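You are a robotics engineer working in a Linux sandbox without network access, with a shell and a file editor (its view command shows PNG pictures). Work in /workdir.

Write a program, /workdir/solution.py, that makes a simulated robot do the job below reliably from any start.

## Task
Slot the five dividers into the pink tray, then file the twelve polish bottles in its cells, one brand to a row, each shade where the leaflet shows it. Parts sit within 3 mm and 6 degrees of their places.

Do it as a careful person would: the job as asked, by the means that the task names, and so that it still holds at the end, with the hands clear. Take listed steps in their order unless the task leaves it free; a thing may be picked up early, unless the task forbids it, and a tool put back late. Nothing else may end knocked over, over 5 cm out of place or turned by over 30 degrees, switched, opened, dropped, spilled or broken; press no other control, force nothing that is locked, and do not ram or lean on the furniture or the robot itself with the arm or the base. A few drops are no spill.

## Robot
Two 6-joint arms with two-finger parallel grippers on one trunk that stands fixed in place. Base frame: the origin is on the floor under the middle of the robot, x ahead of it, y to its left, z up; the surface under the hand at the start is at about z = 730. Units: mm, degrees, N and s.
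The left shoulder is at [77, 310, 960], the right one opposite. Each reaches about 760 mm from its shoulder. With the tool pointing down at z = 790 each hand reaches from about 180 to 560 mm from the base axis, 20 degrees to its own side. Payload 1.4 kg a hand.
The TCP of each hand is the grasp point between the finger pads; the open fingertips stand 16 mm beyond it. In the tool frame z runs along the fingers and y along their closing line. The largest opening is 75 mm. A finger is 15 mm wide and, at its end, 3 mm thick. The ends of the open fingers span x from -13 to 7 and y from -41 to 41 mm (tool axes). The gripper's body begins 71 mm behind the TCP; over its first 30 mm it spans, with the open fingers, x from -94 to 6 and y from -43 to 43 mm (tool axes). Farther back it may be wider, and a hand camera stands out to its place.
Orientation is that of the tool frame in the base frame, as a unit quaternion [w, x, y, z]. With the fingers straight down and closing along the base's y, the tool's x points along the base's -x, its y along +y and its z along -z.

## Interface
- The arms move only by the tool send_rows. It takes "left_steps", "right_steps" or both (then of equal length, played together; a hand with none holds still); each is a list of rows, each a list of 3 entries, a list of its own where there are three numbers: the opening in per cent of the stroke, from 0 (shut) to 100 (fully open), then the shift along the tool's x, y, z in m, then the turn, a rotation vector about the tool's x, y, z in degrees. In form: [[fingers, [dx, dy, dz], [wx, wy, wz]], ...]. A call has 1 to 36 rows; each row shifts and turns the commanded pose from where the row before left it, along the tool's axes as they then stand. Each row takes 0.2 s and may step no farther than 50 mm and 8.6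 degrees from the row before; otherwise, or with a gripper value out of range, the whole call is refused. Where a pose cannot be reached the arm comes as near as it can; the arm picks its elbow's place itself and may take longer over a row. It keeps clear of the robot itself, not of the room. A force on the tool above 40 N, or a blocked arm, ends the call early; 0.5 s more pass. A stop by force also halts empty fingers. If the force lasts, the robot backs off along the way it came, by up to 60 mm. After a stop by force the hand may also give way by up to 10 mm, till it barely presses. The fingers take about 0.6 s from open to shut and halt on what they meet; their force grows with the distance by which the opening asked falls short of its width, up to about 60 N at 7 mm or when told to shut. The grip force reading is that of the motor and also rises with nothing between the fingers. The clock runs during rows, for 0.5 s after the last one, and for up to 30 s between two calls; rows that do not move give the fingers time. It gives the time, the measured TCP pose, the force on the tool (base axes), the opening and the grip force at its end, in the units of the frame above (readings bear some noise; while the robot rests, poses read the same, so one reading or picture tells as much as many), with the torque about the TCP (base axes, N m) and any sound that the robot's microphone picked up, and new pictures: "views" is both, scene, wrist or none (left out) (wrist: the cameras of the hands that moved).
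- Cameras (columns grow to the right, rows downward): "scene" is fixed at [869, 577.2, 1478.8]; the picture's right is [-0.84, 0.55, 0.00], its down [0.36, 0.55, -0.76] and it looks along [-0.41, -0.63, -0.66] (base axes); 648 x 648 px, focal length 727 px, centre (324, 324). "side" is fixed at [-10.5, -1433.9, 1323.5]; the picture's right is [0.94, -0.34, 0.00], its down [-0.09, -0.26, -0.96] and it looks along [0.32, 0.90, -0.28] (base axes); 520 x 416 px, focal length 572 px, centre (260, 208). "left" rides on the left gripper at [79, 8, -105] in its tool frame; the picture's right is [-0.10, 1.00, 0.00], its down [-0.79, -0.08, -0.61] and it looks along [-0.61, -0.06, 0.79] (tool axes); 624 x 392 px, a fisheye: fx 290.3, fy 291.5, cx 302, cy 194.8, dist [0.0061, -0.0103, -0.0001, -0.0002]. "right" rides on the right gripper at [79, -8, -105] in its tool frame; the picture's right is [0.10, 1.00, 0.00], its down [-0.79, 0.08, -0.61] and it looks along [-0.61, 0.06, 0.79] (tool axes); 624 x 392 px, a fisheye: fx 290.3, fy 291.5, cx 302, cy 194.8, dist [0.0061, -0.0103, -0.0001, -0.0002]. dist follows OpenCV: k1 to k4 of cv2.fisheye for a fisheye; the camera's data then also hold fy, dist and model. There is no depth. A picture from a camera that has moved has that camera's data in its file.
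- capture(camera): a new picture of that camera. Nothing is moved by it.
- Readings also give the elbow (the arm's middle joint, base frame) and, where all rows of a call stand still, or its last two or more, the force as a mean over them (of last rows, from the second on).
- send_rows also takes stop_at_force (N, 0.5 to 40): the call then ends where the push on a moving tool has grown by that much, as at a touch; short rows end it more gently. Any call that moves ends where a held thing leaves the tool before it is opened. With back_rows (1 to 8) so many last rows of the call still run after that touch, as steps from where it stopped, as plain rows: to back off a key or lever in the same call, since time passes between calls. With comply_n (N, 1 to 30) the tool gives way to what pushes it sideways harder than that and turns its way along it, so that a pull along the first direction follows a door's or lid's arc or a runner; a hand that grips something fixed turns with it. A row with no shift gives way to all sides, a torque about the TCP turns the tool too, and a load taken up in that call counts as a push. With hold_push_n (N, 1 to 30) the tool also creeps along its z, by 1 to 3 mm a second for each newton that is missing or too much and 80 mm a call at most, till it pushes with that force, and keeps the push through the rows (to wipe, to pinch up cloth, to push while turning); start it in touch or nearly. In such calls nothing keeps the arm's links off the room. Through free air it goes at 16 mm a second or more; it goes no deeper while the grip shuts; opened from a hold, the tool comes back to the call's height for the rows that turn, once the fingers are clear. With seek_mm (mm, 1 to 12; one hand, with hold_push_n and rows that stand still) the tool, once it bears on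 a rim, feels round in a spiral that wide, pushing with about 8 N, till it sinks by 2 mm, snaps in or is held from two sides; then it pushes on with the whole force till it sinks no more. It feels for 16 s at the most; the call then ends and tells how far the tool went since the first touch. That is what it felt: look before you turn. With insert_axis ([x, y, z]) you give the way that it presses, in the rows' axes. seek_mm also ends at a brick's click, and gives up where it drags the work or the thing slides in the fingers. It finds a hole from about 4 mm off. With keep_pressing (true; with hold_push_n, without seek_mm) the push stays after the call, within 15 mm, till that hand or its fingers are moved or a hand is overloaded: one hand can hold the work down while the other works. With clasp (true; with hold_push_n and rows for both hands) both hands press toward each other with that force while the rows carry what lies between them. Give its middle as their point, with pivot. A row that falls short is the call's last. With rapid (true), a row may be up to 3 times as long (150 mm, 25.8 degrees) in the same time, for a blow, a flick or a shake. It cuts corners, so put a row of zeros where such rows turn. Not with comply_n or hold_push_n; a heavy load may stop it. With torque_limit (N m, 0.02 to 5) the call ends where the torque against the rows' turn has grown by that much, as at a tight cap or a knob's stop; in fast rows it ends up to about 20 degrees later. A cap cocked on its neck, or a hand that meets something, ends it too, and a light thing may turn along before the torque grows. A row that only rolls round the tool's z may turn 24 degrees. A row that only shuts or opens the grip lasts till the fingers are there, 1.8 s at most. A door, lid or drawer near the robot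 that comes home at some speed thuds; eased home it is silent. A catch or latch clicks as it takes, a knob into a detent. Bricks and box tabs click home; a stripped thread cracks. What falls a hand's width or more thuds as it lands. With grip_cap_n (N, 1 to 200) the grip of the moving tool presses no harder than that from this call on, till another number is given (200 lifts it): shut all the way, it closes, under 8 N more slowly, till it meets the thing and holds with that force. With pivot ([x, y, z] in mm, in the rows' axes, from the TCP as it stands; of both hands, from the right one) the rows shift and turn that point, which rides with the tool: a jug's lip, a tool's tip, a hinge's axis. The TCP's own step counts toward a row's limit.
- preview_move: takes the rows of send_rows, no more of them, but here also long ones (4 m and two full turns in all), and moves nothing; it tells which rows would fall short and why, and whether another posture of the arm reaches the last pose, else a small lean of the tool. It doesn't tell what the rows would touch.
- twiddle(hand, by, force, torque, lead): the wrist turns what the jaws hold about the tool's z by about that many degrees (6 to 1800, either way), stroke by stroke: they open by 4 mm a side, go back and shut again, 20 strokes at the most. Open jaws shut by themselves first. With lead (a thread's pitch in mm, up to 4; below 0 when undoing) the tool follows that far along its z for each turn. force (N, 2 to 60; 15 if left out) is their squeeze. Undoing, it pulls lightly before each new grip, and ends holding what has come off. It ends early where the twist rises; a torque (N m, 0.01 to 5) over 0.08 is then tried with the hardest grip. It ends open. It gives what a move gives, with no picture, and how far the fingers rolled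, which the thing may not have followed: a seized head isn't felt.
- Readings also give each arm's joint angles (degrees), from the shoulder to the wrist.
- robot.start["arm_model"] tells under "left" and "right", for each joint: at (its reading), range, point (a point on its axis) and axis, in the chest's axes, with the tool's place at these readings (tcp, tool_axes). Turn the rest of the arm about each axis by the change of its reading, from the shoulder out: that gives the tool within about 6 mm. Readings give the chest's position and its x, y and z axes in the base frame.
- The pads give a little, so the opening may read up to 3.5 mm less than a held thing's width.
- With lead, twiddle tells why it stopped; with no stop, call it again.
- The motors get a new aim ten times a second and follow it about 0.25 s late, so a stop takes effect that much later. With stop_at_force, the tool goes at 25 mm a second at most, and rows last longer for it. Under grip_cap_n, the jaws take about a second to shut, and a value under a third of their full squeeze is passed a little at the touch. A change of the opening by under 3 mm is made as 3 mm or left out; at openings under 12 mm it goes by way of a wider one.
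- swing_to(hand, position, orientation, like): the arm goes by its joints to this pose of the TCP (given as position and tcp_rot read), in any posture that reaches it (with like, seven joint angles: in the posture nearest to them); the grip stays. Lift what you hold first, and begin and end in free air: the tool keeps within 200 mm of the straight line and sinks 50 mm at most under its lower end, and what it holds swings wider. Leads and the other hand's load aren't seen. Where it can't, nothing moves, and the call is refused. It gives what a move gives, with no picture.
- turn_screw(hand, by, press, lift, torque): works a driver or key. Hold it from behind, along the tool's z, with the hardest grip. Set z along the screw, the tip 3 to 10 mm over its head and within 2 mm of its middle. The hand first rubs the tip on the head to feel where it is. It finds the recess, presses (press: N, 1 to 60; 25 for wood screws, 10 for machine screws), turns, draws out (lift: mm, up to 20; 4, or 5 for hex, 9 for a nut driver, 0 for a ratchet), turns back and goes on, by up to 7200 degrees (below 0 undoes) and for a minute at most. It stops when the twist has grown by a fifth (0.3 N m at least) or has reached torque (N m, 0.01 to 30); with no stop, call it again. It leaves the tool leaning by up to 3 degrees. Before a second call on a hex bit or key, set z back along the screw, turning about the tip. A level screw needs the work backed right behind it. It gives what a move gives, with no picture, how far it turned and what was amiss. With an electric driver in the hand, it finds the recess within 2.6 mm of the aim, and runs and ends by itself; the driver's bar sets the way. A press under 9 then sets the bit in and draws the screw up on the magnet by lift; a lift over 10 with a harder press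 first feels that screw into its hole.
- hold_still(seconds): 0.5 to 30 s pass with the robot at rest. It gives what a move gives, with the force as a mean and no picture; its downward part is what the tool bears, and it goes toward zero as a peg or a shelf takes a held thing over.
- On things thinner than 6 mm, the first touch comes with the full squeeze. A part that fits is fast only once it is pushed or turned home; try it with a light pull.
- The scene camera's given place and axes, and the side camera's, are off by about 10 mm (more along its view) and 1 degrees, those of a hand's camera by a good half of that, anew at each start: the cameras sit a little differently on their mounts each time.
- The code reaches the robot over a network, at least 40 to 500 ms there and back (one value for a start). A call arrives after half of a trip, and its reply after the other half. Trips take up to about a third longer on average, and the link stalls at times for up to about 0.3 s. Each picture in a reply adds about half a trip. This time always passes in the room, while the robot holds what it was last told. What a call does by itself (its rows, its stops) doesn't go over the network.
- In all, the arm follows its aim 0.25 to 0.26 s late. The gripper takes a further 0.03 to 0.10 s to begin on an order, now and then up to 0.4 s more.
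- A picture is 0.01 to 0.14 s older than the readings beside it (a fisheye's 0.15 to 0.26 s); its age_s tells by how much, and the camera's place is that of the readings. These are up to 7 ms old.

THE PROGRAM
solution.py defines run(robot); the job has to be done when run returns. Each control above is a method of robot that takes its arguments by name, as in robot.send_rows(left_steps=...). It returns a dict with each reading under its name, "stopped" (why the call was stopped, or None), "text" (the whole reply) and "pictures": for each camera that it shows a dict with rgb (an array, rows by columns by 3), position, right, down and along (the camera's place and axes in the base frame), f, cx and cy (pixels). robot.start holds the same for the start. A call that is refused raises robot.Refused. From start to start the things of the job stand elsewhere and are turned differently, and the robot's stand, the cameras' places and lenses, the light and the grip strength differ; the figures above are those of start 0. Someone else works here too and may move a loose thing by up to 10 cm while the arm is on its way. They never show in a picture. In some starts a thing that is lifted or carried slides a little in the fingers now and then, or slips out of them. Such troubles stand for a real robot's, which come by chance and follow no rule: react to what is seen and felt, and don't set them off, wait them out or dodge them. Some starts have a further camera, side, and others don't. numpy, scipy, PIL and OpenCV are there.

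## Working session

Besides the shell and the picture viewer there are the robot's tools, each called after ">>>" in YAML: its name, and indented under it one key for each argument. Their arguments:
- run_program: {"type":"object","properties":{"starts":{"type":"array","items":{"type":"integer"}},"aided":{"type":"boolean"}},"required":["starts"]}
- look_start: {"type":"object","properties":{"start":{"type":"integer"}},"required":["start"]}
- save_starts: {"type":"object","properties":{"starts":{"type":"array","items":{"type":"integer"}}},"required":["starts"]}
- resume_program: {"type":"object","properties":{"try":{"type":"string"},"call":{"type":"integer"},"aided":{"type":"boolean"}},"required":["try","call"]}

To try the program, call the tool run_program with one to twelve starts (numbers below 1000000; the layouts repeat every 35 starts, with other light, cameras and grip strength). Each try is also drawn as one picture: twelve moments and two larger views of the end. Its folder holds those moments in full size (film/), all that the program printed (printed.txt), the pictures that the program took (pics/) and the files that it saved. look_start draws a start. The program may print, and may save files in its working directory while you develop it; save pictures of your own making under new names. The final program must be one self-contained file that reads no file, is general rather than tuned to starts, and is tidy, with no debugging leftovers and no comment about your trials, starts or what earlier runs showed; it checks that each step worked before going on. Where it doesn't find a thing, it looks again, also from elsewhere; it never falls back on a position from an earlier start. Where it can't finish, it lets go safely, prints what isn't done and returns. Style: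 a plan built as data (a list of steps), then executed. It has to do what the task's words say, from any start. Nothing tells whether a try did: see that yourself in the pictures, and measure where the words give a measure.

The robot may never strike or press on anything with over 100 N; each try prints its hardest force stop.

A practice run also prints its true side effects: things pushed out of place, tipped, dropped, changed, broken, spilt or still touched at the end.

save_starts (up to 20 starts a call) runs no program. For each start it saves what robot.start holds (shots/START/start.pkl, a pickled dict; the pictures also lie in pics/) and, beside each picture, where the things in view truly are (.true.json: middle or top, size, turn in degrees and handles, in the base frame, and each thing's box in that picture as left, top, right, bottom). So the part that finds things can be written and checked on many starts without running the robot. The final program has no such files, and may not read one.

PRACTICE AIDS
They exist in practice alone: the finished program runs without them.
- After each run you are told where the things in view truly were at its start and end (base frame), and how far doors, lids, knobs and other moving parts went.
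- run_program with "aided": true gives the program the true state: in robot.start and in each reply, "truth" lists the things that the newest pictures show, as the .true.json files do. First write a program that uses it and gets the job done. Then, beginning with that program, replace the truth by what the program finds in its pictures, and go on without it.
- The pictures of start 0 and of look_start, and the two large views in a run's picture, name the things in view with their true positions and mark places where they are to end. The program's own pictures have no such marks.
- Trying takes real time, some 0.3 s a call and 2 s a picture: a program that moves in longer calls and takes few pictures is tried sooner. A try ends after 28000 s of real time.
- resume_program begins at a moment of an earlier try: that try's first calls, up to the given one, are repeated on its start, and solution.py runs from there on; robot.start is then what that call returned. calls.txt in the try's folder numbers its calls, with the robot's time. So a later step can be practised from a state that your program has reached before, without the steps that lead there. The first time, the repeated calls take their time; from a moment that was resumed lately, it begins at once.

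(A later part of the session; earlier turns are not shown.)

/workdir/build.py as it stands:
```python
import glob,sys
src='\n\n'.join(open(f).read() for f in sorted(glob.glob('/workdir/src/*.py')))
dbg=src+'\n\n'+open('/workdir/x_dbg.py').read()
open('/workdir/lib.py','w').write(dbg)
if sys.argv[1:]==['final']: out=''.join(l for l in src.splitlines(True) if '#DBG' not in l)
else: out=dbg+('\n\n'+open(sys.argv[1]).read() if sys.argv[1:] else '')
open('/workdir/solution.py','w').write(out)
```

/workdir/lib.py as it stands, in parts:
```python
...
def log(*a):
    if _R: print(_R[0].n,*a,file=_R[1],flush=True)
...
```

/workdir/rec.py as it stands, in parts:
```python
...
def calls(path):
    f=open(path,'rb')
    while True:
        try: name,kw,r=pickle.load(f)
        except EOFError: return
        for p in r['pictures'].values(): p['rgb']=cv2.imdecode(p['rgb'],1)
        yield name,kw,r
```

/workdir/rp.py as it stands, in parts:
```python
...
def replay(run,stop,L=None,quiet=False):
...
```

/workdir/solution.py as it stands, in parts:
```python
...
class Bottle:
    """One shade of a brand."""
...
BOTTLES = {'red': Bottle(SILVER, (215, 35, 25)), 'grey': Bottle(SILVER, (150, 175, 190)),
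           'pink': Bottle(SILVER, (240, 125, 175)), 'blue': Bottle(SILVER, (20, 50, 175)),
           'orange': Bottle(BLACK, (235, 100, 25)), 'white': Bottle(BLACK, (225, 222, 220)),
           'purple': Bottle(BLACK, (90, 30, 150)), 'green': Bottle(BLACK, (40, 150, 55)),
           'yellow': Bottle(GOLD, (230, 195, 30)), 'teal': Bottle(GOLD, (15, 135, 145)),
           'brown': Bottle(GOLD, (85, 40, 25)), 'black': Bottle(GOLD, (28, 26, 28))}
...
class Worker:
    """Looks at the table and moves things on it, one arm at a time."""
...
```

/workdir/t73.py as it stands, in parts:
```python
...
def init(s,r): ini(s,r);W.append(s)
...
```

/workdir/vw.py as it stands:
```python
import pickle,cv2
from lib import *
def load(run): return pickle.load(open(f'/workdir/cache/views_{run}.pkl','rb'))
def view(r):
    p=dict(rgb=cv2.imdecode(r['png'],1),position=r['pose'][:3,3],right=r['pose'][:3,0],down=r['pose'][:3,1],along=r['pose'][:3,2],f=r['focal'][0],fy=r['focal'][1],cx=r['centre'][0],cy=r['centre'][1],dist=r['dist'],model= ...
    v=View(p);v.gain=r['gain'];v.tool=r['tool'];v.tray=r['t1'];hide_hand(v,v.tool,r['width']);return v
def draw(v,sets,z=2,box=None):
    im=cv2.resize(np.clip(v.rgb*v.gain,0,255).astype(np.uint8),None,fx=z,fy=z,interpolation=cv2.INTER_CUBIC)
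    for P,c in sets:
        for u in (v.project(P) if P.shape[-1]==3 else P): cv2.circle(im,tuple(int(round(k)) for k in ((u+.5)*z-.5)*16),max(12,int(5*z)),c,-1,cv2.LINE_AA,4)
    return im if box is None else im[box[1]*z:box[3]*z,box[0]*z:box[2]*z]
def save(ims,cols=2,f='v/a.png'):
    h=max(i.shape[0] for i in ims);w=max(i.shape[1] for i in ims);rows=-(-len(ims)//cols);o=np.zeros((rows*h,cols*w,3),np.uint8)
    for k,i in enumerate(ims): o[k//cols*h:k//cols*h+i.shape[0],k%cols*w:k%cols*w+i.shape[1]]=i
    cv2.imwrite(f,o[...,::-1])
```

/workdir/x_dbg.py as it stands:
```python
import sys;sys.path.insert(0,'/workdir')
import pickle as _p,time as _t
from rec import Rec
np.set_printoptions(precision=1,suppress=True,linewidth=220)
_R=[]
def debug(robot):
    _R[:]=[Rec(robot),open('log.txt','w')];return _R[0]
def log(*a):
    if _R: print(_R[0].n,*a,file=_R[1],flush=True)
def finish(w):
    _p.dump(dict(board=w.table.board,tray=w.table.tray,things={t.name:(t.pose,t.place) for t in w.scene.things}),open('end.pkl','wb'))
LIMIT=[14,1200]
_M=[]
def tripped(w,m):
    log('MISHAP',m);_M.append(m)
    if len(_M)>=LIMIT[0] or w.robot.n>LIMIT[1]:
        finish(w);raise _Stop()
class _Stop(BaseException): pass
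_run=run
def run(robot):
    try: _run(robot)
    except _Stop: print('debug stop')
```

>>> run_program:
  starts: [400,401,402,403,404,405]
  aided: false

```text
start 400: the program ran to its end; ended at 1011 s after 479 calls; force stops 0; side effects: none; picture: runs/038_start400/film.png
truly, at the start (base frame, mm): long divider middle [270.0, 170.0, 749.0], turned -90.0 degrees; long divider middle [307.0, 170.0, 749.0], turned -90.0 degrees; short divider middle [257.0, 0.0, 749.0], turned -90.0 degrees; short divider middle [290.0, 0.0, 749.0], turned -90.0 degrees; short divider middle [323.0, 0.0, 749.0], turned -90.0 degrees; polish bottle middle [516.0, -143.0, 776.0], turned 120.0 degrees; polish bottle middle [543.0, 241.0, 776.0], turned -91.0 degrees; polish bottle middle [433.0, -101.0, 776.0], turned 178.0 degrees; polish bottle middle [426.0, 350.0, 776.0], turned 174.0 degrees; polish bottle middle [420.0, 248.0, 778.0], turned 131.0 degrees; polish bottle middle [375.0, -244.0, 772.0], turned -179.0 degrees; polish bottle middle [544.0, 341.0, 778.0], turned -143.0 degrees; polish bottle middle [378.0, -106.0, 778.0], turned 177.0 degrees; polish bottle middle [597.0, -173.0, 766.0], turned 53.0 degrees; polish bottle middle [372.0, 305.0, 772.0], turned 171.0 degrees; polish bottle middle [510.0, -80.0, 772.0], turned -83.0 degrees
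truly, at the end (base frame, mm): long divider middle [431.0, 88.0, 753.0], turned -90.0 degrees; long divider middle [472.0, 88.0, 753.0], turned -90.0 degrees; short divider middle [452.0, 87.0, 753.0], turned 0.0 degrees; short divider middle [451.0, 129.0, 753.0], turned 0.0 degrees; short divider middle [452.0, 47.0, 753.0], turned 0.0 degrees; polish bottle middle [493.0, 150.0, 780.0], turned 91.0 degrees; polish bottle middle [492.0, 109.0, 780.0], turned -90.0 degrees; polish bottle middle [493.0, 67.0, 780.0], turned 90.0 degrees; polish bottle middle [492.0, 26.0, 780.0], turned 89.0 degrees; polish bottle middle [451.0, 149.0, 782.0], turned 12.0 degrees; polish bottle middle [452.0, 110.0, 782.0], turned 166.0 degrees; polish bottle middle [451.0, 66.0, 782.0], turned 67.0 degrees; polish bottle middle [452.0, 27.0, 782.0], turned -122.0 degrees; polish bottle middle [410.0, 149.0, 776.0], turned -6.0 degrees; polish bottle middle [410.0, 107.0, 776.0], turned -179.0 degrees; polish bottle middle [409.0, 67.0, 776.0], turned -89.0 degrees
All dividers and bottles are in their places.

start 401: the program ran to its end; ended at 1238 s after 552 calls; force stops 0; side effects: none; picture: runs/038_start401/film.png
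truly, at the start (base frame, mm): long divider middle [270.0, 170.0, 749.0], turned -90.0 degrees; long divider middle [307.0, 170.0, 749.0], turned -90.0 degrees; short divider middle [257.0, 0.0, 749.0], turned -90.0 degrees; short divider middle [290.0, 0.0, 749.0], turned -90.0 degrees; short divider middle [323.0, 0.0, 749.0], turned -90.0 degrees; polish bottle middle [529.0, -122.0, 776.0], turned -38.0 degrees; polish bottle middle [552.0, 167.0, 776.0], turned -15.0 degrees; polish bottle middle [589.0, -188.0, 770.0], turned -27.0 degrees; polish bottle middle [440.0, 325.0, 776.0], turned -76.0 degrees; polish bottle middle [353.0, 178.0, 778.0], turned -39.0 degrees; polish bottle middle [343.0, -156.0, 778.0], turned -51.0 degrees; polish bottle middle [493.0, 330.0, 778.0], turned 30.0 degrees; polish bottle middle [516.0, -267.0, 742.0], turned 3.0 degrees; polish bottle middle [594.0, -119.0, 766.0], turned -174.0 degrees; polish bottle middle [357.0, 351.0, 772.0], turned 37.0 degrees; polish bottle middle [528.0, -66.0, 772.0], turned 171.0 degrees
truly, at the end (base frame, mm): long divider middle [470.0, 85.0, 753.0], turned -90.0 degrees; long divider middle [430.0, 84.0, 753.0], turned -90.0 degrees; short divider middle [450.0, 44.0, 753.0], turned 0.0 degrees; short divider middle [450.0, 125.0, 753.0], turned 0.0 degrees; short divider middle [450.0, 84.0, 753.0], turned 0.0 degrees; polish bottle middle [491.0, 144.0, 780.0], turned -89.0 degrees; polish bottle middle [490.0, 104.0, 780.0], turned 2.0 degrees; polish bottle middle [490.0, 64.0, 780.0], turned 89.0 degrees; polish bottle middle [490.0, 22.0, 780.0], turned -90.0 degrees; polish bottle middle [451.0, 146.0, 782.0], turned 7.0 degrees; polish bottle middle [451.0, 104.0, 782.0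], turned 57.0 degrees; polish bottle middle [452.0, 65.0, 782.0], turned 15.0 degrees; polish bottle middle [452.0, 22.0, 782.0], turned -101.0 degrees; polish bottle middle [409.0, 146.0, 776.0], turned -90.0 degrees; polish bottle middle [410.0, 105.0, 776.0], turned 1.0 degrees; polish bottle middle [411.0, 64.0, 776.0], turned -180.0 degrees
All dividers and bottles are in their places.

start 402: the program ran to its end; ended at 1237 s after 479 calls; force stops 0; side effects: none; picture: runs/038_start402/film.png
truly, at the start (base frame, mm): long divider middle [220.0, 20.0, 749.0], turned -90.0 degrees; long divider middle [257.0, 20.0, 749.0], turned -90.0 degrees; short divider middle [207.0, -150.0, 749.0], turned -90.0 degrees; short divider middle [240.0, -150.0, 749.0], turned -90.0 degrees; short divider middle [273.0, -150.0, 749.0], turned -90.0 degrees; polish bottle middle [417.0, -211.0, 776.0], turned 171.0 degrees; polish bottle middle [475.0, 57.0, 776.0], turned 48.0 degrees; polish bottle middle [494.0, -224.0, 776.0], turned -112.0 degrees; polish bottle middle [367.0, 184.0, 776.0], turned -166.0 degrees; polish bottle middle [355.0, 79.0, 778.0], turned 160.0 degrees; polish bottle middle [350.0, -414.0, 742.0], turned 172.0 degrees; polish bottle middle [490.0, 166.0, 778.0], turned 106.0 degrees; polish bottle middle [385.0, -342.0, 778.0], turned 63.0 degrees; polish bottle middle [540.0, -326.0, 766.0], turned 178.0 degrees; polish bottle middle [452.0, 215.0, 772.0], turned 178.0 degrees; polish bottle middle [478.0, -316.0, 772.0], turned 13.0 degrees
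truly, at the end (base frame, mm): long divider middle [423.0, -68.0, 753.0], turned -90.0 degrees; long divider middle [382.0, -68.0, 753.0], turned -90.0 degrees; short divider middle [403.0, -108.0, 753.0], turned -180.0 degrees; short divider middle [403.0, -27.0, 753.0], turned 0.0 degrees; short divider middle [403.0, -68.0, 753.0], turned 0.0 degrees; polish bottle middle [445.0, -6.0, 780.0], turned -90.0 degrees; polish bottle middle [442.0, -47.0, 780.0], turned 90.0 degrees; polish bottle middle [443.0, -89.0, 780.0], turned -91.0 degrees; polish bottle middle [444.0, -128.0, 780.0], turned -89.0 degrees; polish bottle middle [403.0, -7.0, 782.0], turned -80.0 degrees; polish bottle middle [403.0, -46.0, 782.0], turned -7.0 degrees; polish bottle middle [403.0, -89.0, 782.0], turned 121.0 degrees; polish bottle middle [404.0, -128.0, 782.0], turned 168.0 degrees; polish bottle middle [362.0, -7.0, 776.0], turned 180.0 degrees; polish bottle middle [362.0, -48.0, 776.0], turned 88.0 degrees; polish bottle middle [362.0, -88.0, 776.0], turned 1.0 degrees
All dividers and bottles are in their places.

start 403: the program ran to its end; ended at 1379 s after 545 calls; force stops 0; side effects: none; picture: runs/038_start403/film.png
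truly, at the start (base frame, mm): long divider middle [320.0, 220.0, 749.0], turned -90.0 degrees; long divider middle [357.0, 220.0, 749.0], turned -90.0 degrees; short divider middle [307.0, 50.0, 749.0], turned -90.0 degrees; short divider middle [340.0, 50.0, 749.0], turned -90.0 degrees; short divider middle [373.0, 50.0, 749.0], turned -90.0 degrees; polish bottle middle [490.0, -30.0, 776.0], turned -90.0 degrees; polish bottle middle [311.0, 365.0, 776.0], turned -16.0 degrees; polish bottle middle [567.0, -135.0, 776.0], turned 68.0 degrees; polish bottle middle [490.0, 375.0, 776.0], turned -76.0 degrees; polish bottle middle [404.0, 225.0, 778.0], turned 43.0 degrees; polish bottle middle [335.0, -124.0, 778.0], turned 121.0 degrees; polish bottle middle [546.0, 389.0, 778.0], turned -126.0 degrees; polish bottle middle [536.0, -205.0, 772.0], turned -54.0 degrees; polish bottle middle [569.0, -74.0, 772.0], turned 135.0 degrees; polish bottle middle [380.0, 396.0, 772.0], turned -178.0 degrees; polish bottle middle [655.0, -61.0, 766.0], turned 150.0 degrees
truly, at the end (base frame, mm): long divider middle [521.0, 136.0, 753.0], turned -91.0 degrees; long divider middle [480.0, 137.0, 753.0], turned -91.0 degrees; short divider middle [501.0, 95.0, 753.0], turned 0.0 degrees; short divider middle [502.0, 178.0, 753.0], turned -1.0 degrees; short divider middle [501.0, 137.0, 753.0], turned -1.0 degrees; polish bottle middle [543.0, 198.0, 780.0], turned -91.0 degrees; polish bottle middle [542.0, 157.0, 780.0], turned -91.0 degrees; polish bottle middle [542.0, 115.0, 780.0], turned 88.0 degrees; polish bottle middle [541.0, 75.0, 780.0], turned -90.0 degrees; polish bottle middle [502.0, 198.0, 782.0], turned -33.0 degrees; polish bottle middle [500.0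, 158.0, 782.0], turned 166.0 degrees; polish bottle middle [500.0, 115.0, 782.0], turned 143.0 degrees; polish bottle middle [500.0, 74.0, 782.0], turned -9.0 degrees; polish bottle middle [460.0, 198.0, 776.0], turned 90.0 degrees; polish bottle middle [460.0, 157.0, 776.0], turned 90.0 degrees; polish bottle middle [460.0, 117.0, 776.0], turned 179.0 degrees
All dividers and bottles are in their places.

start 404: the program ran to its end; ended at 1499 s after 659 calls; force stops 0; side effects: none; picture: runs/038_start404/film.png
truly, at the start (base frame, mm): long divider middle [320.0, 170.0, 749.0], turned -90.0 degrees; long divider middle [357.0, 170.0, 749.0], turned -90.0 degrees; short divider middle [307.0, 0.0, 749.0], turned -90.0 degrees; short divider middle [340.0, 0.0, 749.0], turned -90.0 degrees; short divider middle [373.0, 0.0, 749.0], turned -90.0 degrees; polish bottle middle [548.0, -95.0, 776.0], turned -142.0 degrees; polish bottle middle [407.0, 13.0, 776.0], turned -7.0 degrees; polish bottle middle [531.0, -152.0, 776.0], turned 163.0 degrees; polish bottle middle [490.0, 325.0, 776.0], turned -76.0 degrees; polish bottle middle [394.0, 208.0, 778.0], turned -138.0 degrees; polish bottle middle [360.0, -165.0, 778.0], turned -63.0 degrees; polish bottle middle [540.0, 320.0, 778.0], turned 81.0 degrees; polish bottle middle [668.0, -202.0, 742.0], turned 89.0 degrees; polish bottle middle [645.0, -112.0, 755.0], turned 168.0 degrees; polish bottle middle [436.0, 307.0, 772.0], turned 22.0 degrees; polish bottle middle [602.0, -149.0, 772.0], turned 42.0 degrees
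truly, at the end (base frame, mm): long divider middle [518.0, 82.0, 753.0], turned -91.0 degrees; long divider middle [477.0, 83.0, 753.0], turned 90.0 degrees; short divider middle [497.0, 42.0, 753.0], turned -1.0 degrees; short divider middle [497.0, 82.0, 753.0], turned 0.0 degrees; short divider middle [498.0, 123.0, 753.0], turned -1.0 degrees; polish bottle middle [538.0, 143.0, 780.0], turned -93.0 degrees; polish bottle middle [539.0, 103.0, 780.0], turned 88.0 degrees; polish bottle middle [537.0, 62.0, 780.0], turned 88.0 degrees; polish bottle middle [537.0, 22.0, 780.0], turned -91.0 degrees; polish bottle middle [499.0, 144.0, 782.0], turned 146.0 degrees; polish bottle middle [498.0, 103.0, 782.0], turned -18.0 degrees; polish bottle middle [497.0, 61.0, 782.0], turned 65.0 degrees; polish bottle middle [496.0, 21.0, 782.0], turned -73.0 degrees; polish bottle middle [456.0, 145.0, 776.0], turned -90.0 degrees; polish bottle middle [455.0, 103.0, 776.0], turned 90.0 degrees; polish bottle middle [456.0, 62.0, 776.0], turned -179.0 degrees
Trouble: the right arm stopped short: stopped in row 6 (right hand): the held thing left the tool; the commanded pose is now the measured one
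Trouble: the green slipped out of the fingers
Trouble: the green is not where it was
All dividers and bottles are in their places.

start 405: the program ran to its end; ended at 1234 s after 541 calls; force stops 0; side effects: none; picture: runs/038_start405/film.png
truly, at the start (base frame, mm): long divider middle [270.0, 120.0, 749.0], turned -90.0 degrees; long divider middle [307.0, 120.0, 749.0], turned -90.0 degrees; short divider middle [257.0, -50.0, 749.0], turned -90.0 degrees; short divider middle [290.0, -50.0, 749.0], turned -90.0 degrees; short divider middle [323.0, -50.0, 749.0], turned -90.0 degrees; polish bottle middle [545.0, -113.0, 776.0], turned -54.0 degrees; polish bottle middle [611.0, 155.0, 749.0], turned -60.0 degrees; polish bottle middle [440.0, -205.0, 776.0], turned -104.0 degrees; polish bottle middle [446.0, 308.0, 776.0], turned 54.0 degrees; polish bottle middle [356.0, 97.0, 778.0], turned 171.0 degrees; polish bottle middle [314.0, -230.0, 778.0], turned 173.0 degrees; polish bottle middle [536.0, 271.0, 778.0], turned 60.0 degrees; polish bottle middle [435.0, -281.0, 772.0], turned 2.0 degrees; polish bottle middle [546.0, -206.0, 772.0], turned 169.0 degrees; polish bottle middle [471.0, 239.0, 772.0], turned 35.0 degrees; polish bottle middle [588.0, -239.0, 766.0], turned -6.0 degrees
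truly, at the end (base frame, mm): long divider middle [431.0, 38.0, 753.0], turned -90.0 degrees; long divider middle [471.0, 38.0, 753.0], turned -90.0 degrees; short divider middle [451.0, -3.0, 753.0], turned 0.0 degrees; short divider middle [451.0, 39.0, 753.0], turned 0.0 degrees; short divider middle [451.0, 80.0, 753.0], turned -1.0 degrees; polish bottle middle [493.0, 101.0, 780.0], turned -91.0 degrees; polish bottle middle [493.0, 60.0, 780.0], turned 88.0 degrees; polish bottle middle [494.0, 18.0, 780.0], turned -90.0 degrees; polish bottle middle [493.0, -22.0, 780.0], turned -90.0 degrees; polish bottle middle [451.0, 101.0, 782.0], turned -39.0 degrees; polish bottle middle [451.0, 59.0, 782.0], turned -38.0 degrees; polish bottle middle [451.0, 17.0, 782.0], turned 56.0 degrees; polish bottle middle [451.0, -23.0, 782.0], turned 2.0 degrees; polish bottle middle [411.0, 101.0, 776.0], turned 179.0 degrees; polish bottle middle [409.0, 58.0, 776.0], turned 89.0 degrees; polish bottle middle [410.0, 19.0, 776.0], turned 2.0 degrees
All dividers and bottles are in their places.
```

View /workdir/runs/038_start401/film.png

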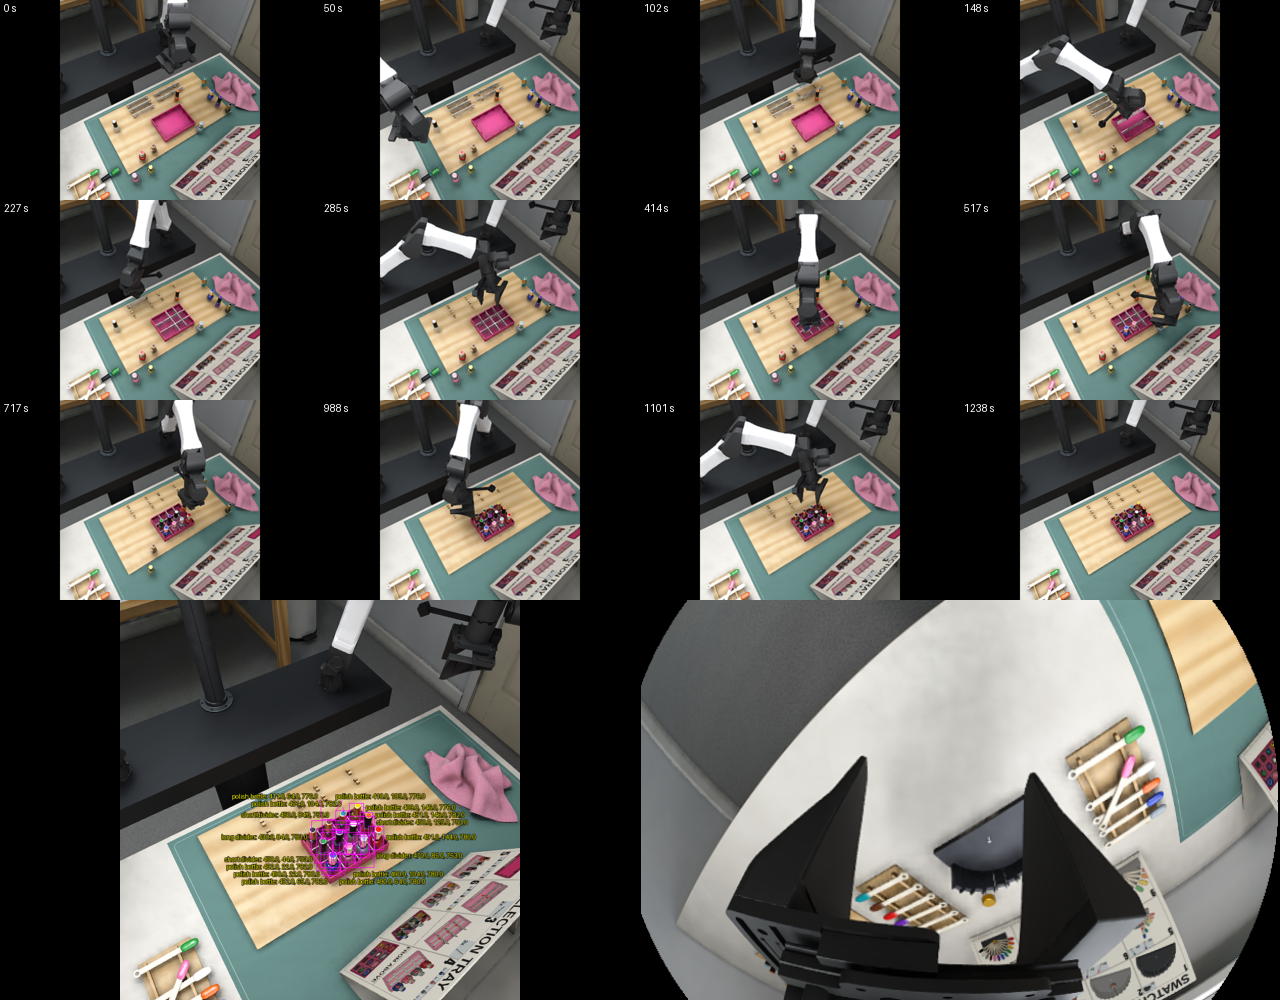

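```bash
cd /workdir && head -c 1500 runs/038_start401/calls.txt; echo; ls runs/038_start401 runs/038_start401/film; ls runs/038_start401/pics | wc -l; ls runs/038_start401/pics | head -5; cat runs/038_start401/pics/$(ls runs/038_start401/pics | grep json | sed -n 9p); cat t151.py; cat rp.py rec.py
```

```text
1 1.6 s swing_to
2 2.6 s swing_to
3 8.8 s send_rows
4 8.8 s capture
5 12.9 s send_rows
6 13.0 s capture
7 16.2 s send_rows
8 16.3 s capture
9 18.9 s send_rows
10 19.0 s capture
11 22.9 s send_rows
12 22.9 s capture
13 26.1 s send_rows
14 26.2 s capture
15 35.6 s send_rows
16 36.3 s swing_to
17 42.3 s send_rows
18 42.4 s capture
19 46.5 s send_rows
20 46.5 s capture
21 49.8 s send_rows
22 49.8 s capture
23 52.5 s send_rows
24 52.5 s capture
25 56.2 s send_rows
26 56.2 s capture
27 59.5 s send_rows
28 59.6 s capture
29 85.2 s send_rows
30 86.0 s swing_to
31 87.3 s send_rows
32 95.1 s send_rows
33 96.1 s send_rows
34 96.2 s capture
35 98.4 s send_rows
36 99.8 s send_rows
37 101.8 s send_rows
38 105.9 s send_rows
39 105.9 s capture
40 108.4 s send_rows
41 108.5 s capture
42 110.6 s send_rows
43 112.2 s send_rows
44 113.5 s send_rows
45 115.5 s send_rows
46 115.6 s capture
47 123.5 s send_rows
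48 124.3 s swing_to
49 125.7 s send_rows
50 133.4 s send_rows
51 134.8 s send_rows
52 134.9 s capture
53 137.4 s send_rows
54 138.8 s send_rows
55 140.8 s send_rows
56 145.5 s send_rows
57 145.6 s capture
58 148.1 s send_rows
59 148.2 s capture
60 150.1 s send_rows
61 151.8 s send_rows
62 153.2 s send_rows
63 155.2 s send_rows
64 155.3 s capture
65 163.1 s send_rows
66 163.9 s swing_to
67 171.5 s send_rows
68 171.6 s capture
69 174.1 s send_rows
70 175.4 s send_rows
71 177.4 s send_rows
72 182.8 s send_rows
73 182.9 s capture
74 185.4 s send_rows
75 185.5 s capture
76 187.6 s send_rows
77 18
runs/038_start401:
calls.txt
film
film.png
pics
printed.txt
solution.py

runs/038_start401/film:
00_0s.png
01_50s.png
02_102s.png
03_148s.png
04_227s.png
05_285s.png
06_414s.png
07_517s.png
08_717s.png
09_988s.png
10_1101s.png
11_1238s.png
364
000_left.json
000_left.png
000_right.json
000_right.png
000_scene.json
{"position": [420.3, 231.0, 982.5], "right": [0.7718, 0.6348, 0.037], "down": [0.3115, -0.4281, 0.8484], "along": [0.5543, -0.6433, -0.5282], "f": 290.3, "cx": 302.0, "cy": 194.8, "fy": 291.5, "dist": [0.0061, -0.0103, -0.0001, -0.0002], "model": "fisheye", "age_s": 0.226}"""final yaw errors of faced bottles against the weight of their last face fit"""
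import glob,pickle,re,numpy as np,os,sys
from ev import judge
rows=[]
names=['blue','pink','grey','red',0,0,0,0,'brown','teal','yellow']
for d in sorted(glob.glob('runs/03[1-9]_start*')+glob.glob('runs/04*_start*')):
    f='cache/truth_%s.pkl'%d[5:]
    if not os.path.exists(f): continue
    hist=pickle.load(open(f,'rb'));T=[]
    if not hist: continue
    for n,t in hist[::-1][:4]:
        T+=[x for x in t if 'centre' in x and not any(np.linalg.norm(np.array(x['centre'])-u['centre'])<8 and x['name']==u['name'] for u in T)]
    s=judge(T)
    if 'OUT' in s or '11b' not in s: continue
    W={m[0]:(float(m[1]),int(m[2])) for m in re.findall(r'faces (\w+) \S+ weight (\S+) (\d)',open(d+'/log.txt').read())}
    for n,e in zip(names[3::-1]+names[4:8]+names[:7:-1],s.split(': ')[1].split()):
        if n and n in W: rows.append((W[n][0],abs(float(re.match(r'[\d.]+/(-?\d+)',e)[1])),n in names[:4],d[5:]+n,W[n][1]))
w,e,s=[np.array([r[k] for r in rows]) for k in range(3)]
for silver in (0,1):
  for a,b in ((0,3.5),(3.5,4.5),(4.5,6),(6,8),(8,11),(11,99)):
    k=(w>=a)&(w<b)&(s==silver)
    if k.any(): print(silver,a,b,k.sum(),'rms %.1f'%np.sqrt((e[k]**2).mean()),sorted(e[k])[::-1][:4])
print([r for r in rows if r[1]>=3])
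"""replay a recorded run through the current lib; returns the worker at call n"""
import os;os.environ.setdefault('OMP_NUM_THREADS','1');os.environ.setdefault('OPENBLAS_NUM_THREADS','1')
import sys,numpy as np
from rec import calls
class End(BaseException): pass
class Fake:
    class Refused(Exception): pass
    def __init__(s,path,stop):
        s.it=calls(path);s.start=next(s.it)[2];s.n=0;s.stop=stop;s.last=s.start
    def __getattr__(s,name):
        def call(**kw):
            if s.n>=s.stop: raise End(name,kw)
            try: nm,k,r=next(s.it)
            except StopIteration: raise End(name,kw)
            if nm!=name: print('DIVERGED at',s.n+1,nm,name);raise End(name,kw)
            s.n+=1;s.last=r;s.kw=k
            return r
        return call
def replay(run,stop,L=None,quiet=False):
    if L is None: import lib as L
    f=Fake(f'/workdir/runs/{run}/calls.pkl',stop);keep=[]
    init=L.Worker.__init__
    def grab(s,r): init(s,r);keep.append(s)
    L.Worker.__init__=grab;L.debug=lambda r:r;L.finish=lambda w:None
    L.log=(lambda *a:None) if quiet else (lambda *a:print(f.n,*a))
    frames=[]
    try: L.run(f)
    except End:
        tb=sys.exc_info()[2]
        while tb: frames.append(tb.tb_frame);tb=tb.tb_next
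    L.Worker.__init__=init
    w=keep[0];w.frames={fr.f_code.co_name:dict(fr.f_locals) for fr in frames}
    return w
def own(run):
    """the library as that run had it"""
    import importlib.util as u
    s=u.spec_from_file_location('own',f'/workdir/runs/{run}/solution.py');m=u.module_from_spec(s);sys.modules['own']=m;s.loader.exec_module(m);return m
import pickle,cv2,numpy as np
class Rec:
    """records every call; pictures as png-coded bytes"""
    def __init__(s,robot):
        s.r=robot;s.start=robot.start;s.Refused=robot.Refused;s.f=open('calls.pkl','wb');s.n=0;s.put('start',{},s.start)
    def put(s,name,kw,r):
        r=dict(r);r['pictures']={k:dict(p,rgb=cv2.imencode('.png',p['rgb'])[1]) for k,p in (r.get('pictures') or {}).items()}
        pickle.dump((name,kw,r),s.f);s.f.flush();s.last=r
    def __getattr__(s,name):
        def call(**kw):
            r=getattr(s.r,name)(**kw);s.n+=1;s.put(name,kw,r)
            if r.get('stopped') or 'out of reach' in r['text']: print('CALL',s.n,r.get('stopped'),r['text'][-200:] if not r.get('stopped') else '')
            return r
        return call
def calls(path):
    f=open(path,'rb')
    while True:
        try: name,kw,r=pickle.load(f)
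        except EOFError: return
        for p in r['pictures'].values(): p['rgb']=cv2.imdecode(p['rgb'],1)
        yield name,kw,r
```

```bash
cd /workdir; ls cache | sed 's/_[0-9].*//' | sort | uniq -c; grep -l "fit_faces\|face_score" t*.py; ls runs | sed 's/_start.*//' | uniq -c | tail -12; du -sh runs; df -h . | tail -1
```

```text
      1 P.pkl
     21 cl
      1 held.pkl
      1 held_first.pkl
      1 leaf.pkl
      1 moves.pkl
      5 re
      6 rec
      1 route0.pkl
      1 sess.pkl
      1 sl1.pkl
      1 sl2.pkl
      1 snap
     29 sv
      1 sv0.pkl
      1 sv1.pkl
      1 sv10.pkl
      1 sv11.pkl
      1 sv12.pkl
      1 sv13.pkl
      1 sv14.pkl
      1 sv16.pkl
      1 sv17.pkl
      1 sv19.pkl
      1 sv2.pkl
      1 sv20.pkl
      1 sv21.pkl
      1 sv23.pkl
      1 sv25.pkl
      1 sv26.pkl
      1 sv27.pkl
      1 sv29.pkl
      1 sv3.pkl
      1 sv30.pkl
      1 sv32.pkl
      1 sv33.pkl
      1 sv34.pkl
      1 sv4.pkl
      1 sv5.pkl
      1 sv6.pkl
      1 sv7.pkl
      1 sv8.pkl
      1 sv9.pkl
      1 t96.pkl
     66 truth
     26 views
      1 world0.pkl
      1 world1.pkl
      1 world10.pkl
      1 world11.pkl
      1 world12.pkl
      1 world13.pkl
      1 world14.pkl
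      1 world16.pkl
      1 world17.pkl
      1 world19.pkl
      1 world2.pkl
      1 world20.pkl
      1 world21.pkl
      1 world23.pkl
      1 world25.pkl
      1 world26.pkl
      1 world27.pkl
      1 world29.pkl
      1 world3.pkl
      1 world30.pkl
      1 world32.pkl
      1 world33.pkl
      1 world34.pkl
      1 world4.pkl
      1 world5.pkl
      1 world6.pkl
      1 world7.pkl
      1 world8.pkl
      1 world9.pkl
      1 x.pkl
      1 yaw.pkl
      1 yawset.pkl
t85.py
      6 027
      6 028
      1 029
      6 030
      6 031
      6 032
      6 033
      6 034
      6 035
      6 036
      6 037
      6 038
12G	runs
/dev/vda        252G   17G   66G  20% /
```

```bash
cd /workdir && cat t85.py; grep -l "cache/cl_" t*.py; grep -l "views_" t*.py | head; cat t153.py; ls -la cache/views_* | head -3; grep -h "faces\|MOVE" runs/037_start392/log.txt | cut -c1-110 | head -40; cat ja.py | head -30
```

```text
from vw import *
D=pickle.load(open('cache/yawset.pkl','rb'));cur=None
for d in D:
    if d['run']!=cur: cur=d['run'];R=load(cur)
    v=view(R[d['i']]);b=BOTTLES[d['name']];yaws=np.arange(0,b.turns[1],6.)
    own=refine(b,d['pose'],[v],(0.7,0.7,0.05,0.02,0.02,0.02),(1.5,1))[0]
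    d['sc']=np.array([b.face_score(own@turn(2,y),v) for y in yaws])
    fine=np.arange(0,b.turns[1],.25);sm=np.exp(-.5*(wrap(fine[:,None]-yaws,b.turns[1])/7.5)**2)@d['sc'];d['err']=wrap(fine[sm.argmax()],b.turns[1])
pickle.dump(D,open('cache/yawset.pkl','wb'))
for br,names in (('silver',list(BOTTLES)[:4]),('gold',list(BOTTLES)[8:])):
  for lo,hi in((0,25),(25,40),(40,55),(55,70),(70,90)):
    o=[]
    for a,b in((1,1.4),(1.4,1.9),(1.9,9)):
        e=np.abs([d['err'] for d in D if d['name'] in names and lo<=d['el']<hi and a<=d['scale']<b])
        o.append('n%3d med %4.1f >6:%3.0f%%'%(len(e),np.median(e),100*(e>6).mean()) if len(e) else ' '*21)
    print(br,lo,hi,*o,sep=' | ')
t153.py
t154.py
t122.py
t73.py
t93.py
"""cache all close fits (confirm) of lying or doubtful loose bottles with the truth in my frame"""
import sys,glob,os,rp,numpy as np,pickle
from rec import calls
ORDER=['red','grey','pink','blue','orange','white','purple','green','yellow','teal','brown']
for d in sorted(sum([glob.glob('runs/%s'%a) for a in sys.argv[1:]],[])):
    run=d[5:]
    if os.path.exists(f'cache/cl_{run}.pkl'): continue
    T0=[t for t in next(calls(d+'/calls.pkl'))[2]['truth'] if 'bottle' in t['name']]
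    last=0
    for l in open(d+'/log.txt'):
        if 'DONE is_standing' in l: last=int(l.split()[0])
    if not any(abs(t['tilt'])>5 for t in T0): continue
    L=rp.own(run);R=L.Worker.recognise;got=[];F=L.find_bottles;first={}
    def fb(*a):
        r=F(*a)
        if not first: first.update({n:L.apply(p,L.BOTTLES[n].middle) for n,p in r.items()})
        return r
    L.find_bottles=fb
    def rec(s,thing,views,pose=None,closely=False):
        before=thing.pose if pose is None else pose
        if closely and not L.is_upright(before):
            got.append(dict(n=s.robot.n,name=thing.name,pose=before,views=[dict(s.scene.sight(thing,before,v).__dict__,match=None) for v in views],board=s.table.board,tray=s.table.tray))
        return R(s,thing,views,pose,closely)
    L.Worker.recognise=rec
    rp.replay(run,last+1,L,True)
    H=dict(pickle.load(open(f'cache/truth_{run}.pkl','rb')))
    a=np.array([t['centre'][:2] for t in T0]);b=np.array([first[n][:2] for n in ORDER])
    ok=(np.linalg.norm(b-a-np.median(b-a,0),axis=1)<25)&np.array([abs(t['tilt'])<5 for t in T0])
    ca,cb=a[ok].mean(0),b[ok].mean(0);u,s,vt=np.linalg.svd((a[ok]-ca).T@(b[ok]-cb));Rm=u@vt
    for g in got:
        m=L.apply(g['pose'],L.BOTTLES[g['name']].middle)
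        c=[(np.r_[(np.array(t['centre'][:2])-ca)@Rm+cb,t['centre'][2]],t['tilt']) for k in range(g['n']-4,g['n']+1) for t in H.get(k,[]) if 'bottle' in t['name']]
        g['truth']=min(c,key=lambda x:np.linalg.norm(x[0]-m),default=None)
    pickle.dump(got,open(f'cache/cl_{run}.pkl','wb'));print(run,len(got),flush=True)
-rw-r--r-- 1 agent agent  79150086 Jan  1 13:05 cache/views_024_start0.pkl
-rw-r--r-- 1 agent agent  89611147 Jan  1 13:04 cache/views_024_start17.pkl
-rw-r--r-- 1 agent agent  64041926 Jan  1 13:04 cache/views_024_start26.pkl
28 MOVE orange left 0.8 grip [-1.6  0.6 76.7] [ 0.3 -0.1 -0.9] to [484. 245. 736.] [0. 0. 1.]
43 MOVE tray left 1.9 grip [-47.6  82.2  32.7] [ 0.3  0.  -1. ] to [528.1  19.5 736. ] [0. 0. 1.]
52 MOVE long divider 1 left 4.3 grip [25.8 -0.  27.2] [-0.4  0.  -0.9] to [550.8  22.2 740. ] [0. 0. 1.]
110 MOVE long divider 2 left 2.5 grip [23.6 -0.  27.9] [-0.2  0.  -1. ] to [511.5  23.9 740. ] [0. 0. 1.]
124 MOVE short divider 1 left 3.7 grip [ 5.3 -0.  27.2] [-0.4  0.  -0.9] to [532.4  25.2 740. ] [0. 0. 1.]
141 MOVE short divider 2 left 3.6 grip [ 4.6 -0.  27.5] [-0.3  0.  -0.9] to [528.7  64.4 740. ] [0. 0. 1.]
155 MOVE short divider 3 right 4.1 grip [-5.3  0.  27.2] [ 0.4  0.  -0.9] to [529.  -16.5 740. ] [0. 0. 1.]
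173 MOVE tray back right 2.5 [-48.4 -82.2  32.4] [533.3  23.7 736. ]
200 MOVE black left 27.6 grip [-14.   -1.9   6.4] [0.6 0.1 0.8] to [ 380. -169.  749.] [-0. -1.  0.]
224 MOVE black right 3.5 grip [-7.8  0.  64.5] [ 0.9  0.  -0.5] to [406. 215. 736.] [0. 0. 1.]
245 MOVE yellow right 20.7 grip [-5.9  0.  53.2] [0.7 0.  0.8] to [ 380. -241.  749.] [0. 1. 0.]
265 MOVE yellow right 3.4 grip [-7.8  0.  64.5] [ 0.9  0.  -0.5] to [406.  95. 736.] [0. 0. 1.]
285 faces pink 2.0 weight 4.2 3
290 faces pink 2.2 weight 5.0 4
292 faces pink 1.7 weight 5.3 5
295 faces pink 2.2 weight 5.2 6
295 MOVE pink right 2.9 grip [-3.6 -0.6 71.4] [ 0.7  0.1 -0.7] to [571.7   3.8 740. ] [0. 0. 1.]
321 faces grey -43.2 weight 10.8 3
321 MOVE grey left 2.4 grip [ 1.  -2.7 72.1] [-0.2  0.5 -0.8] to [571.5  46.1 740. ] [0. 0. 1.]
342 faces blue 15.0 weight 10.5 3
342 MOVE blue left 3.6 grip [-1.1  3.1 71.8] [ 0.2 -0.6 -0.8] to [573.5 -35.8 740. ] [0. 0. 1.]
373 faces red 0.5 weight 11.0 3
373 MOVE red left 3.6 grip [-2.6  3.1 71. ] [ 0.5 -0.6 -0.6] to [568.4  87.5 740. ] [0. 0. 1.]
388 MOVE purple left 1.9 grip [-2.8  0.5 76.1] [ 0.6 -0.1 -0.8] to [530.5   2.6 740. ] [0. 0. 1.]
405 MOVE white right 3.0 grip [-1.   2.7 76.1] [ 0.2 -0.5 -0.8] to [528.4  42.6 740. ] [0. 0. 1.]
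421 MOVE green right 1.9 grip [ 0.4 -2.3 76.4] [-0.1  0.5 -0.9] to [532.7 -37.3 740. ] [0. 0. 1.]
433 MOVE orange left 1.6 grip [-0.6 -1.6 76.7] [ 0.1  0.3 -0.9] to [526.7  88.3 740. ] [0. 0. 1.]
455 faces brown -27.5 weight 8.5 3
455 MOVE brown right 2.2 grip [-2.7 -1.  64.1] [ 0.5  0.2 -0.8] to [490.2  -0.8 740. ] [0. 0. 1.]
477 faces teal -32.0 weight 8.6 3
477 MOVE teal left 1.4 grip [-0.  -1.7 64.7] [ 0.   0.3 -0.9] to [488.4  42.8 740. ] [0. 0. 1.]
498 faces black 30.8 weight 11.6 3
498 MOVE black left 2.5 grip [ 0.4  2.3 64.4] [-0.1 -0.5 -0.9] to [490.9 -39.4 740. ] [0. 0. 1.]
524 MOVE black right 3.0 grip [-2.3  0.  64.4] [ 0.5  0.  -0.9] to [490.4 -40.  740. ] [0. 0. 1.]
548 MOVE black left 3.6 grip [-0.5  2.8 64.1] [ 0.1 -0.6 -0.8] to [491.7 -40.  740. ] [0. 0. 1.]
573 faces yellow -0.2 weight 10.3 3
573 MOVE yellow left 1.2 grip [ 0.3  1.7 64.7] [-0.1 -0.3 -0.9] to [485.1  85.5 740. ] [0. 0. 1.]
from lib import *
from rec import calls
from scipy.spatial.transform import Rotation as Rot
np.set_printoptions(precision=2,suppress=True,linewidth=200)
def rpose(r,h):
    T=shift(r[h+'_position']);T[:3,:3]=Rot.from_quat(np.roll(r[h+'_tcp_rot'],-1)).as_matrix();return T
class Rb:
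    def __init__(s,st): s.start=st
def moves(path):
    """per call: hand, commanded joints per row, reading before, after"""
    C=calls(path);st=next(C)[2];A={h:Arm(Rb(st),h) for h in SIDES};cmd={h:forward(A[h].side,A[h].q) for h in SIDES}
    for i,(n,kw,r) in enumerate(C,1):
        if n!='send_rows': continue
        for h in SIDES:
            if h+'_steps' not in kw: continue
            a=A[h];Q=[backward(a.side,cmd[h])]
            for g,d,w in kw[h+'_steps']:
                M=shift(np.array(d)*1000);M[:3,:3]=Rot.from_rotvec(w,degrees=True).as_matrix();cmd[h]=cmd[h]@M;Q.append(backward(a.side,cmd[h]))
            q0=a.q.copy();a.read(r)
            if r['stopped'] or 'out of reach' in r['text']: return
            yield dict(i=i,h=h,Q=np.array(Q),q0=q0,q1=a.q.copy(),r=r)
if __name__=='__main__':
    import sys
    for m in moves(sys.argv[1]):
        if 14<m['i']<62: print(m['i'],m['h'][0],len(m['Q']),'moved',m['q1']-m['q0'],'lag',m['Q'][-1]-m['q1'])
```

```bash
cd /workdir && export OMP_NUM_THREADS=1 OPENBLAS_NUM_THREADS=1 && cp solution.py final_038.py && python3 build.py && cat > t160.py <<'EOF'
"""cache the inputs of all face fits of a run (last call of each examination and the earlier ones), with the true yaw"""
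import sys,glob,os,rp,numpy as np,pickle,cv2,re
from rec import calls
for d in sorted(sum([glob.glob('runs/%s'%a) for a in sys.argv[1:]],[])):
    run=d[5:]
    if os.path.exists(f'cache/fa_{run}.pkl') or not os.path.exists(d+'/calls.pkl'): continue
    open(f'cache/fa_{run}.pkl','wb').close()
    last=max([int(l.split()[0]) for l in open(d+'/log.txt') if ' faces ' in l],default=0)
    L=rp.own(run);F=L.Bottle.fit_faces;got=[];W=[];init=L.Worker.__init__;ims={}
    def ini(s,r): init(s,r);W.append(s)
    L.Worker.__init__=ini
    def ff(s,pose,views):
        r=F(s,pose,views);name=[n for n,b in L.BOTTLES.items() if b is s][0];V=[]
        for v in views:
            if id(v.rgb) not in ims: ims[id(v.rgb)]=(v.rgb,cv2.imencode('.png',v.rgb)[1])
            V.append(dict(v.__dict__,match=None,rgb=ims[id(v.rgb)][1],clear=cv2.imencode('.png',v.clear)[1]))
        got.append(dict(n=W[0].robot.n,name=name,pose=pose,out=r[0],weight=r[1],views=V,board=W[0].table.board,tray=W[0].table.tray))
        return r
    L.Bottle.fit_faces=ff
    try: rp.replay(run,last+1,L,True)
    except Exception as e: print('ERR',run,e)
    pickle.dump(got,open(f'cache/fa_{run}.pkl','wb'));print(run,len(got),flush=True)
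EOF
nohup python3 t160.py '037*' '036*' '035*' '034*' '033*' > o1.txt 2>&1 &
echo ok
```

```text
ok
```

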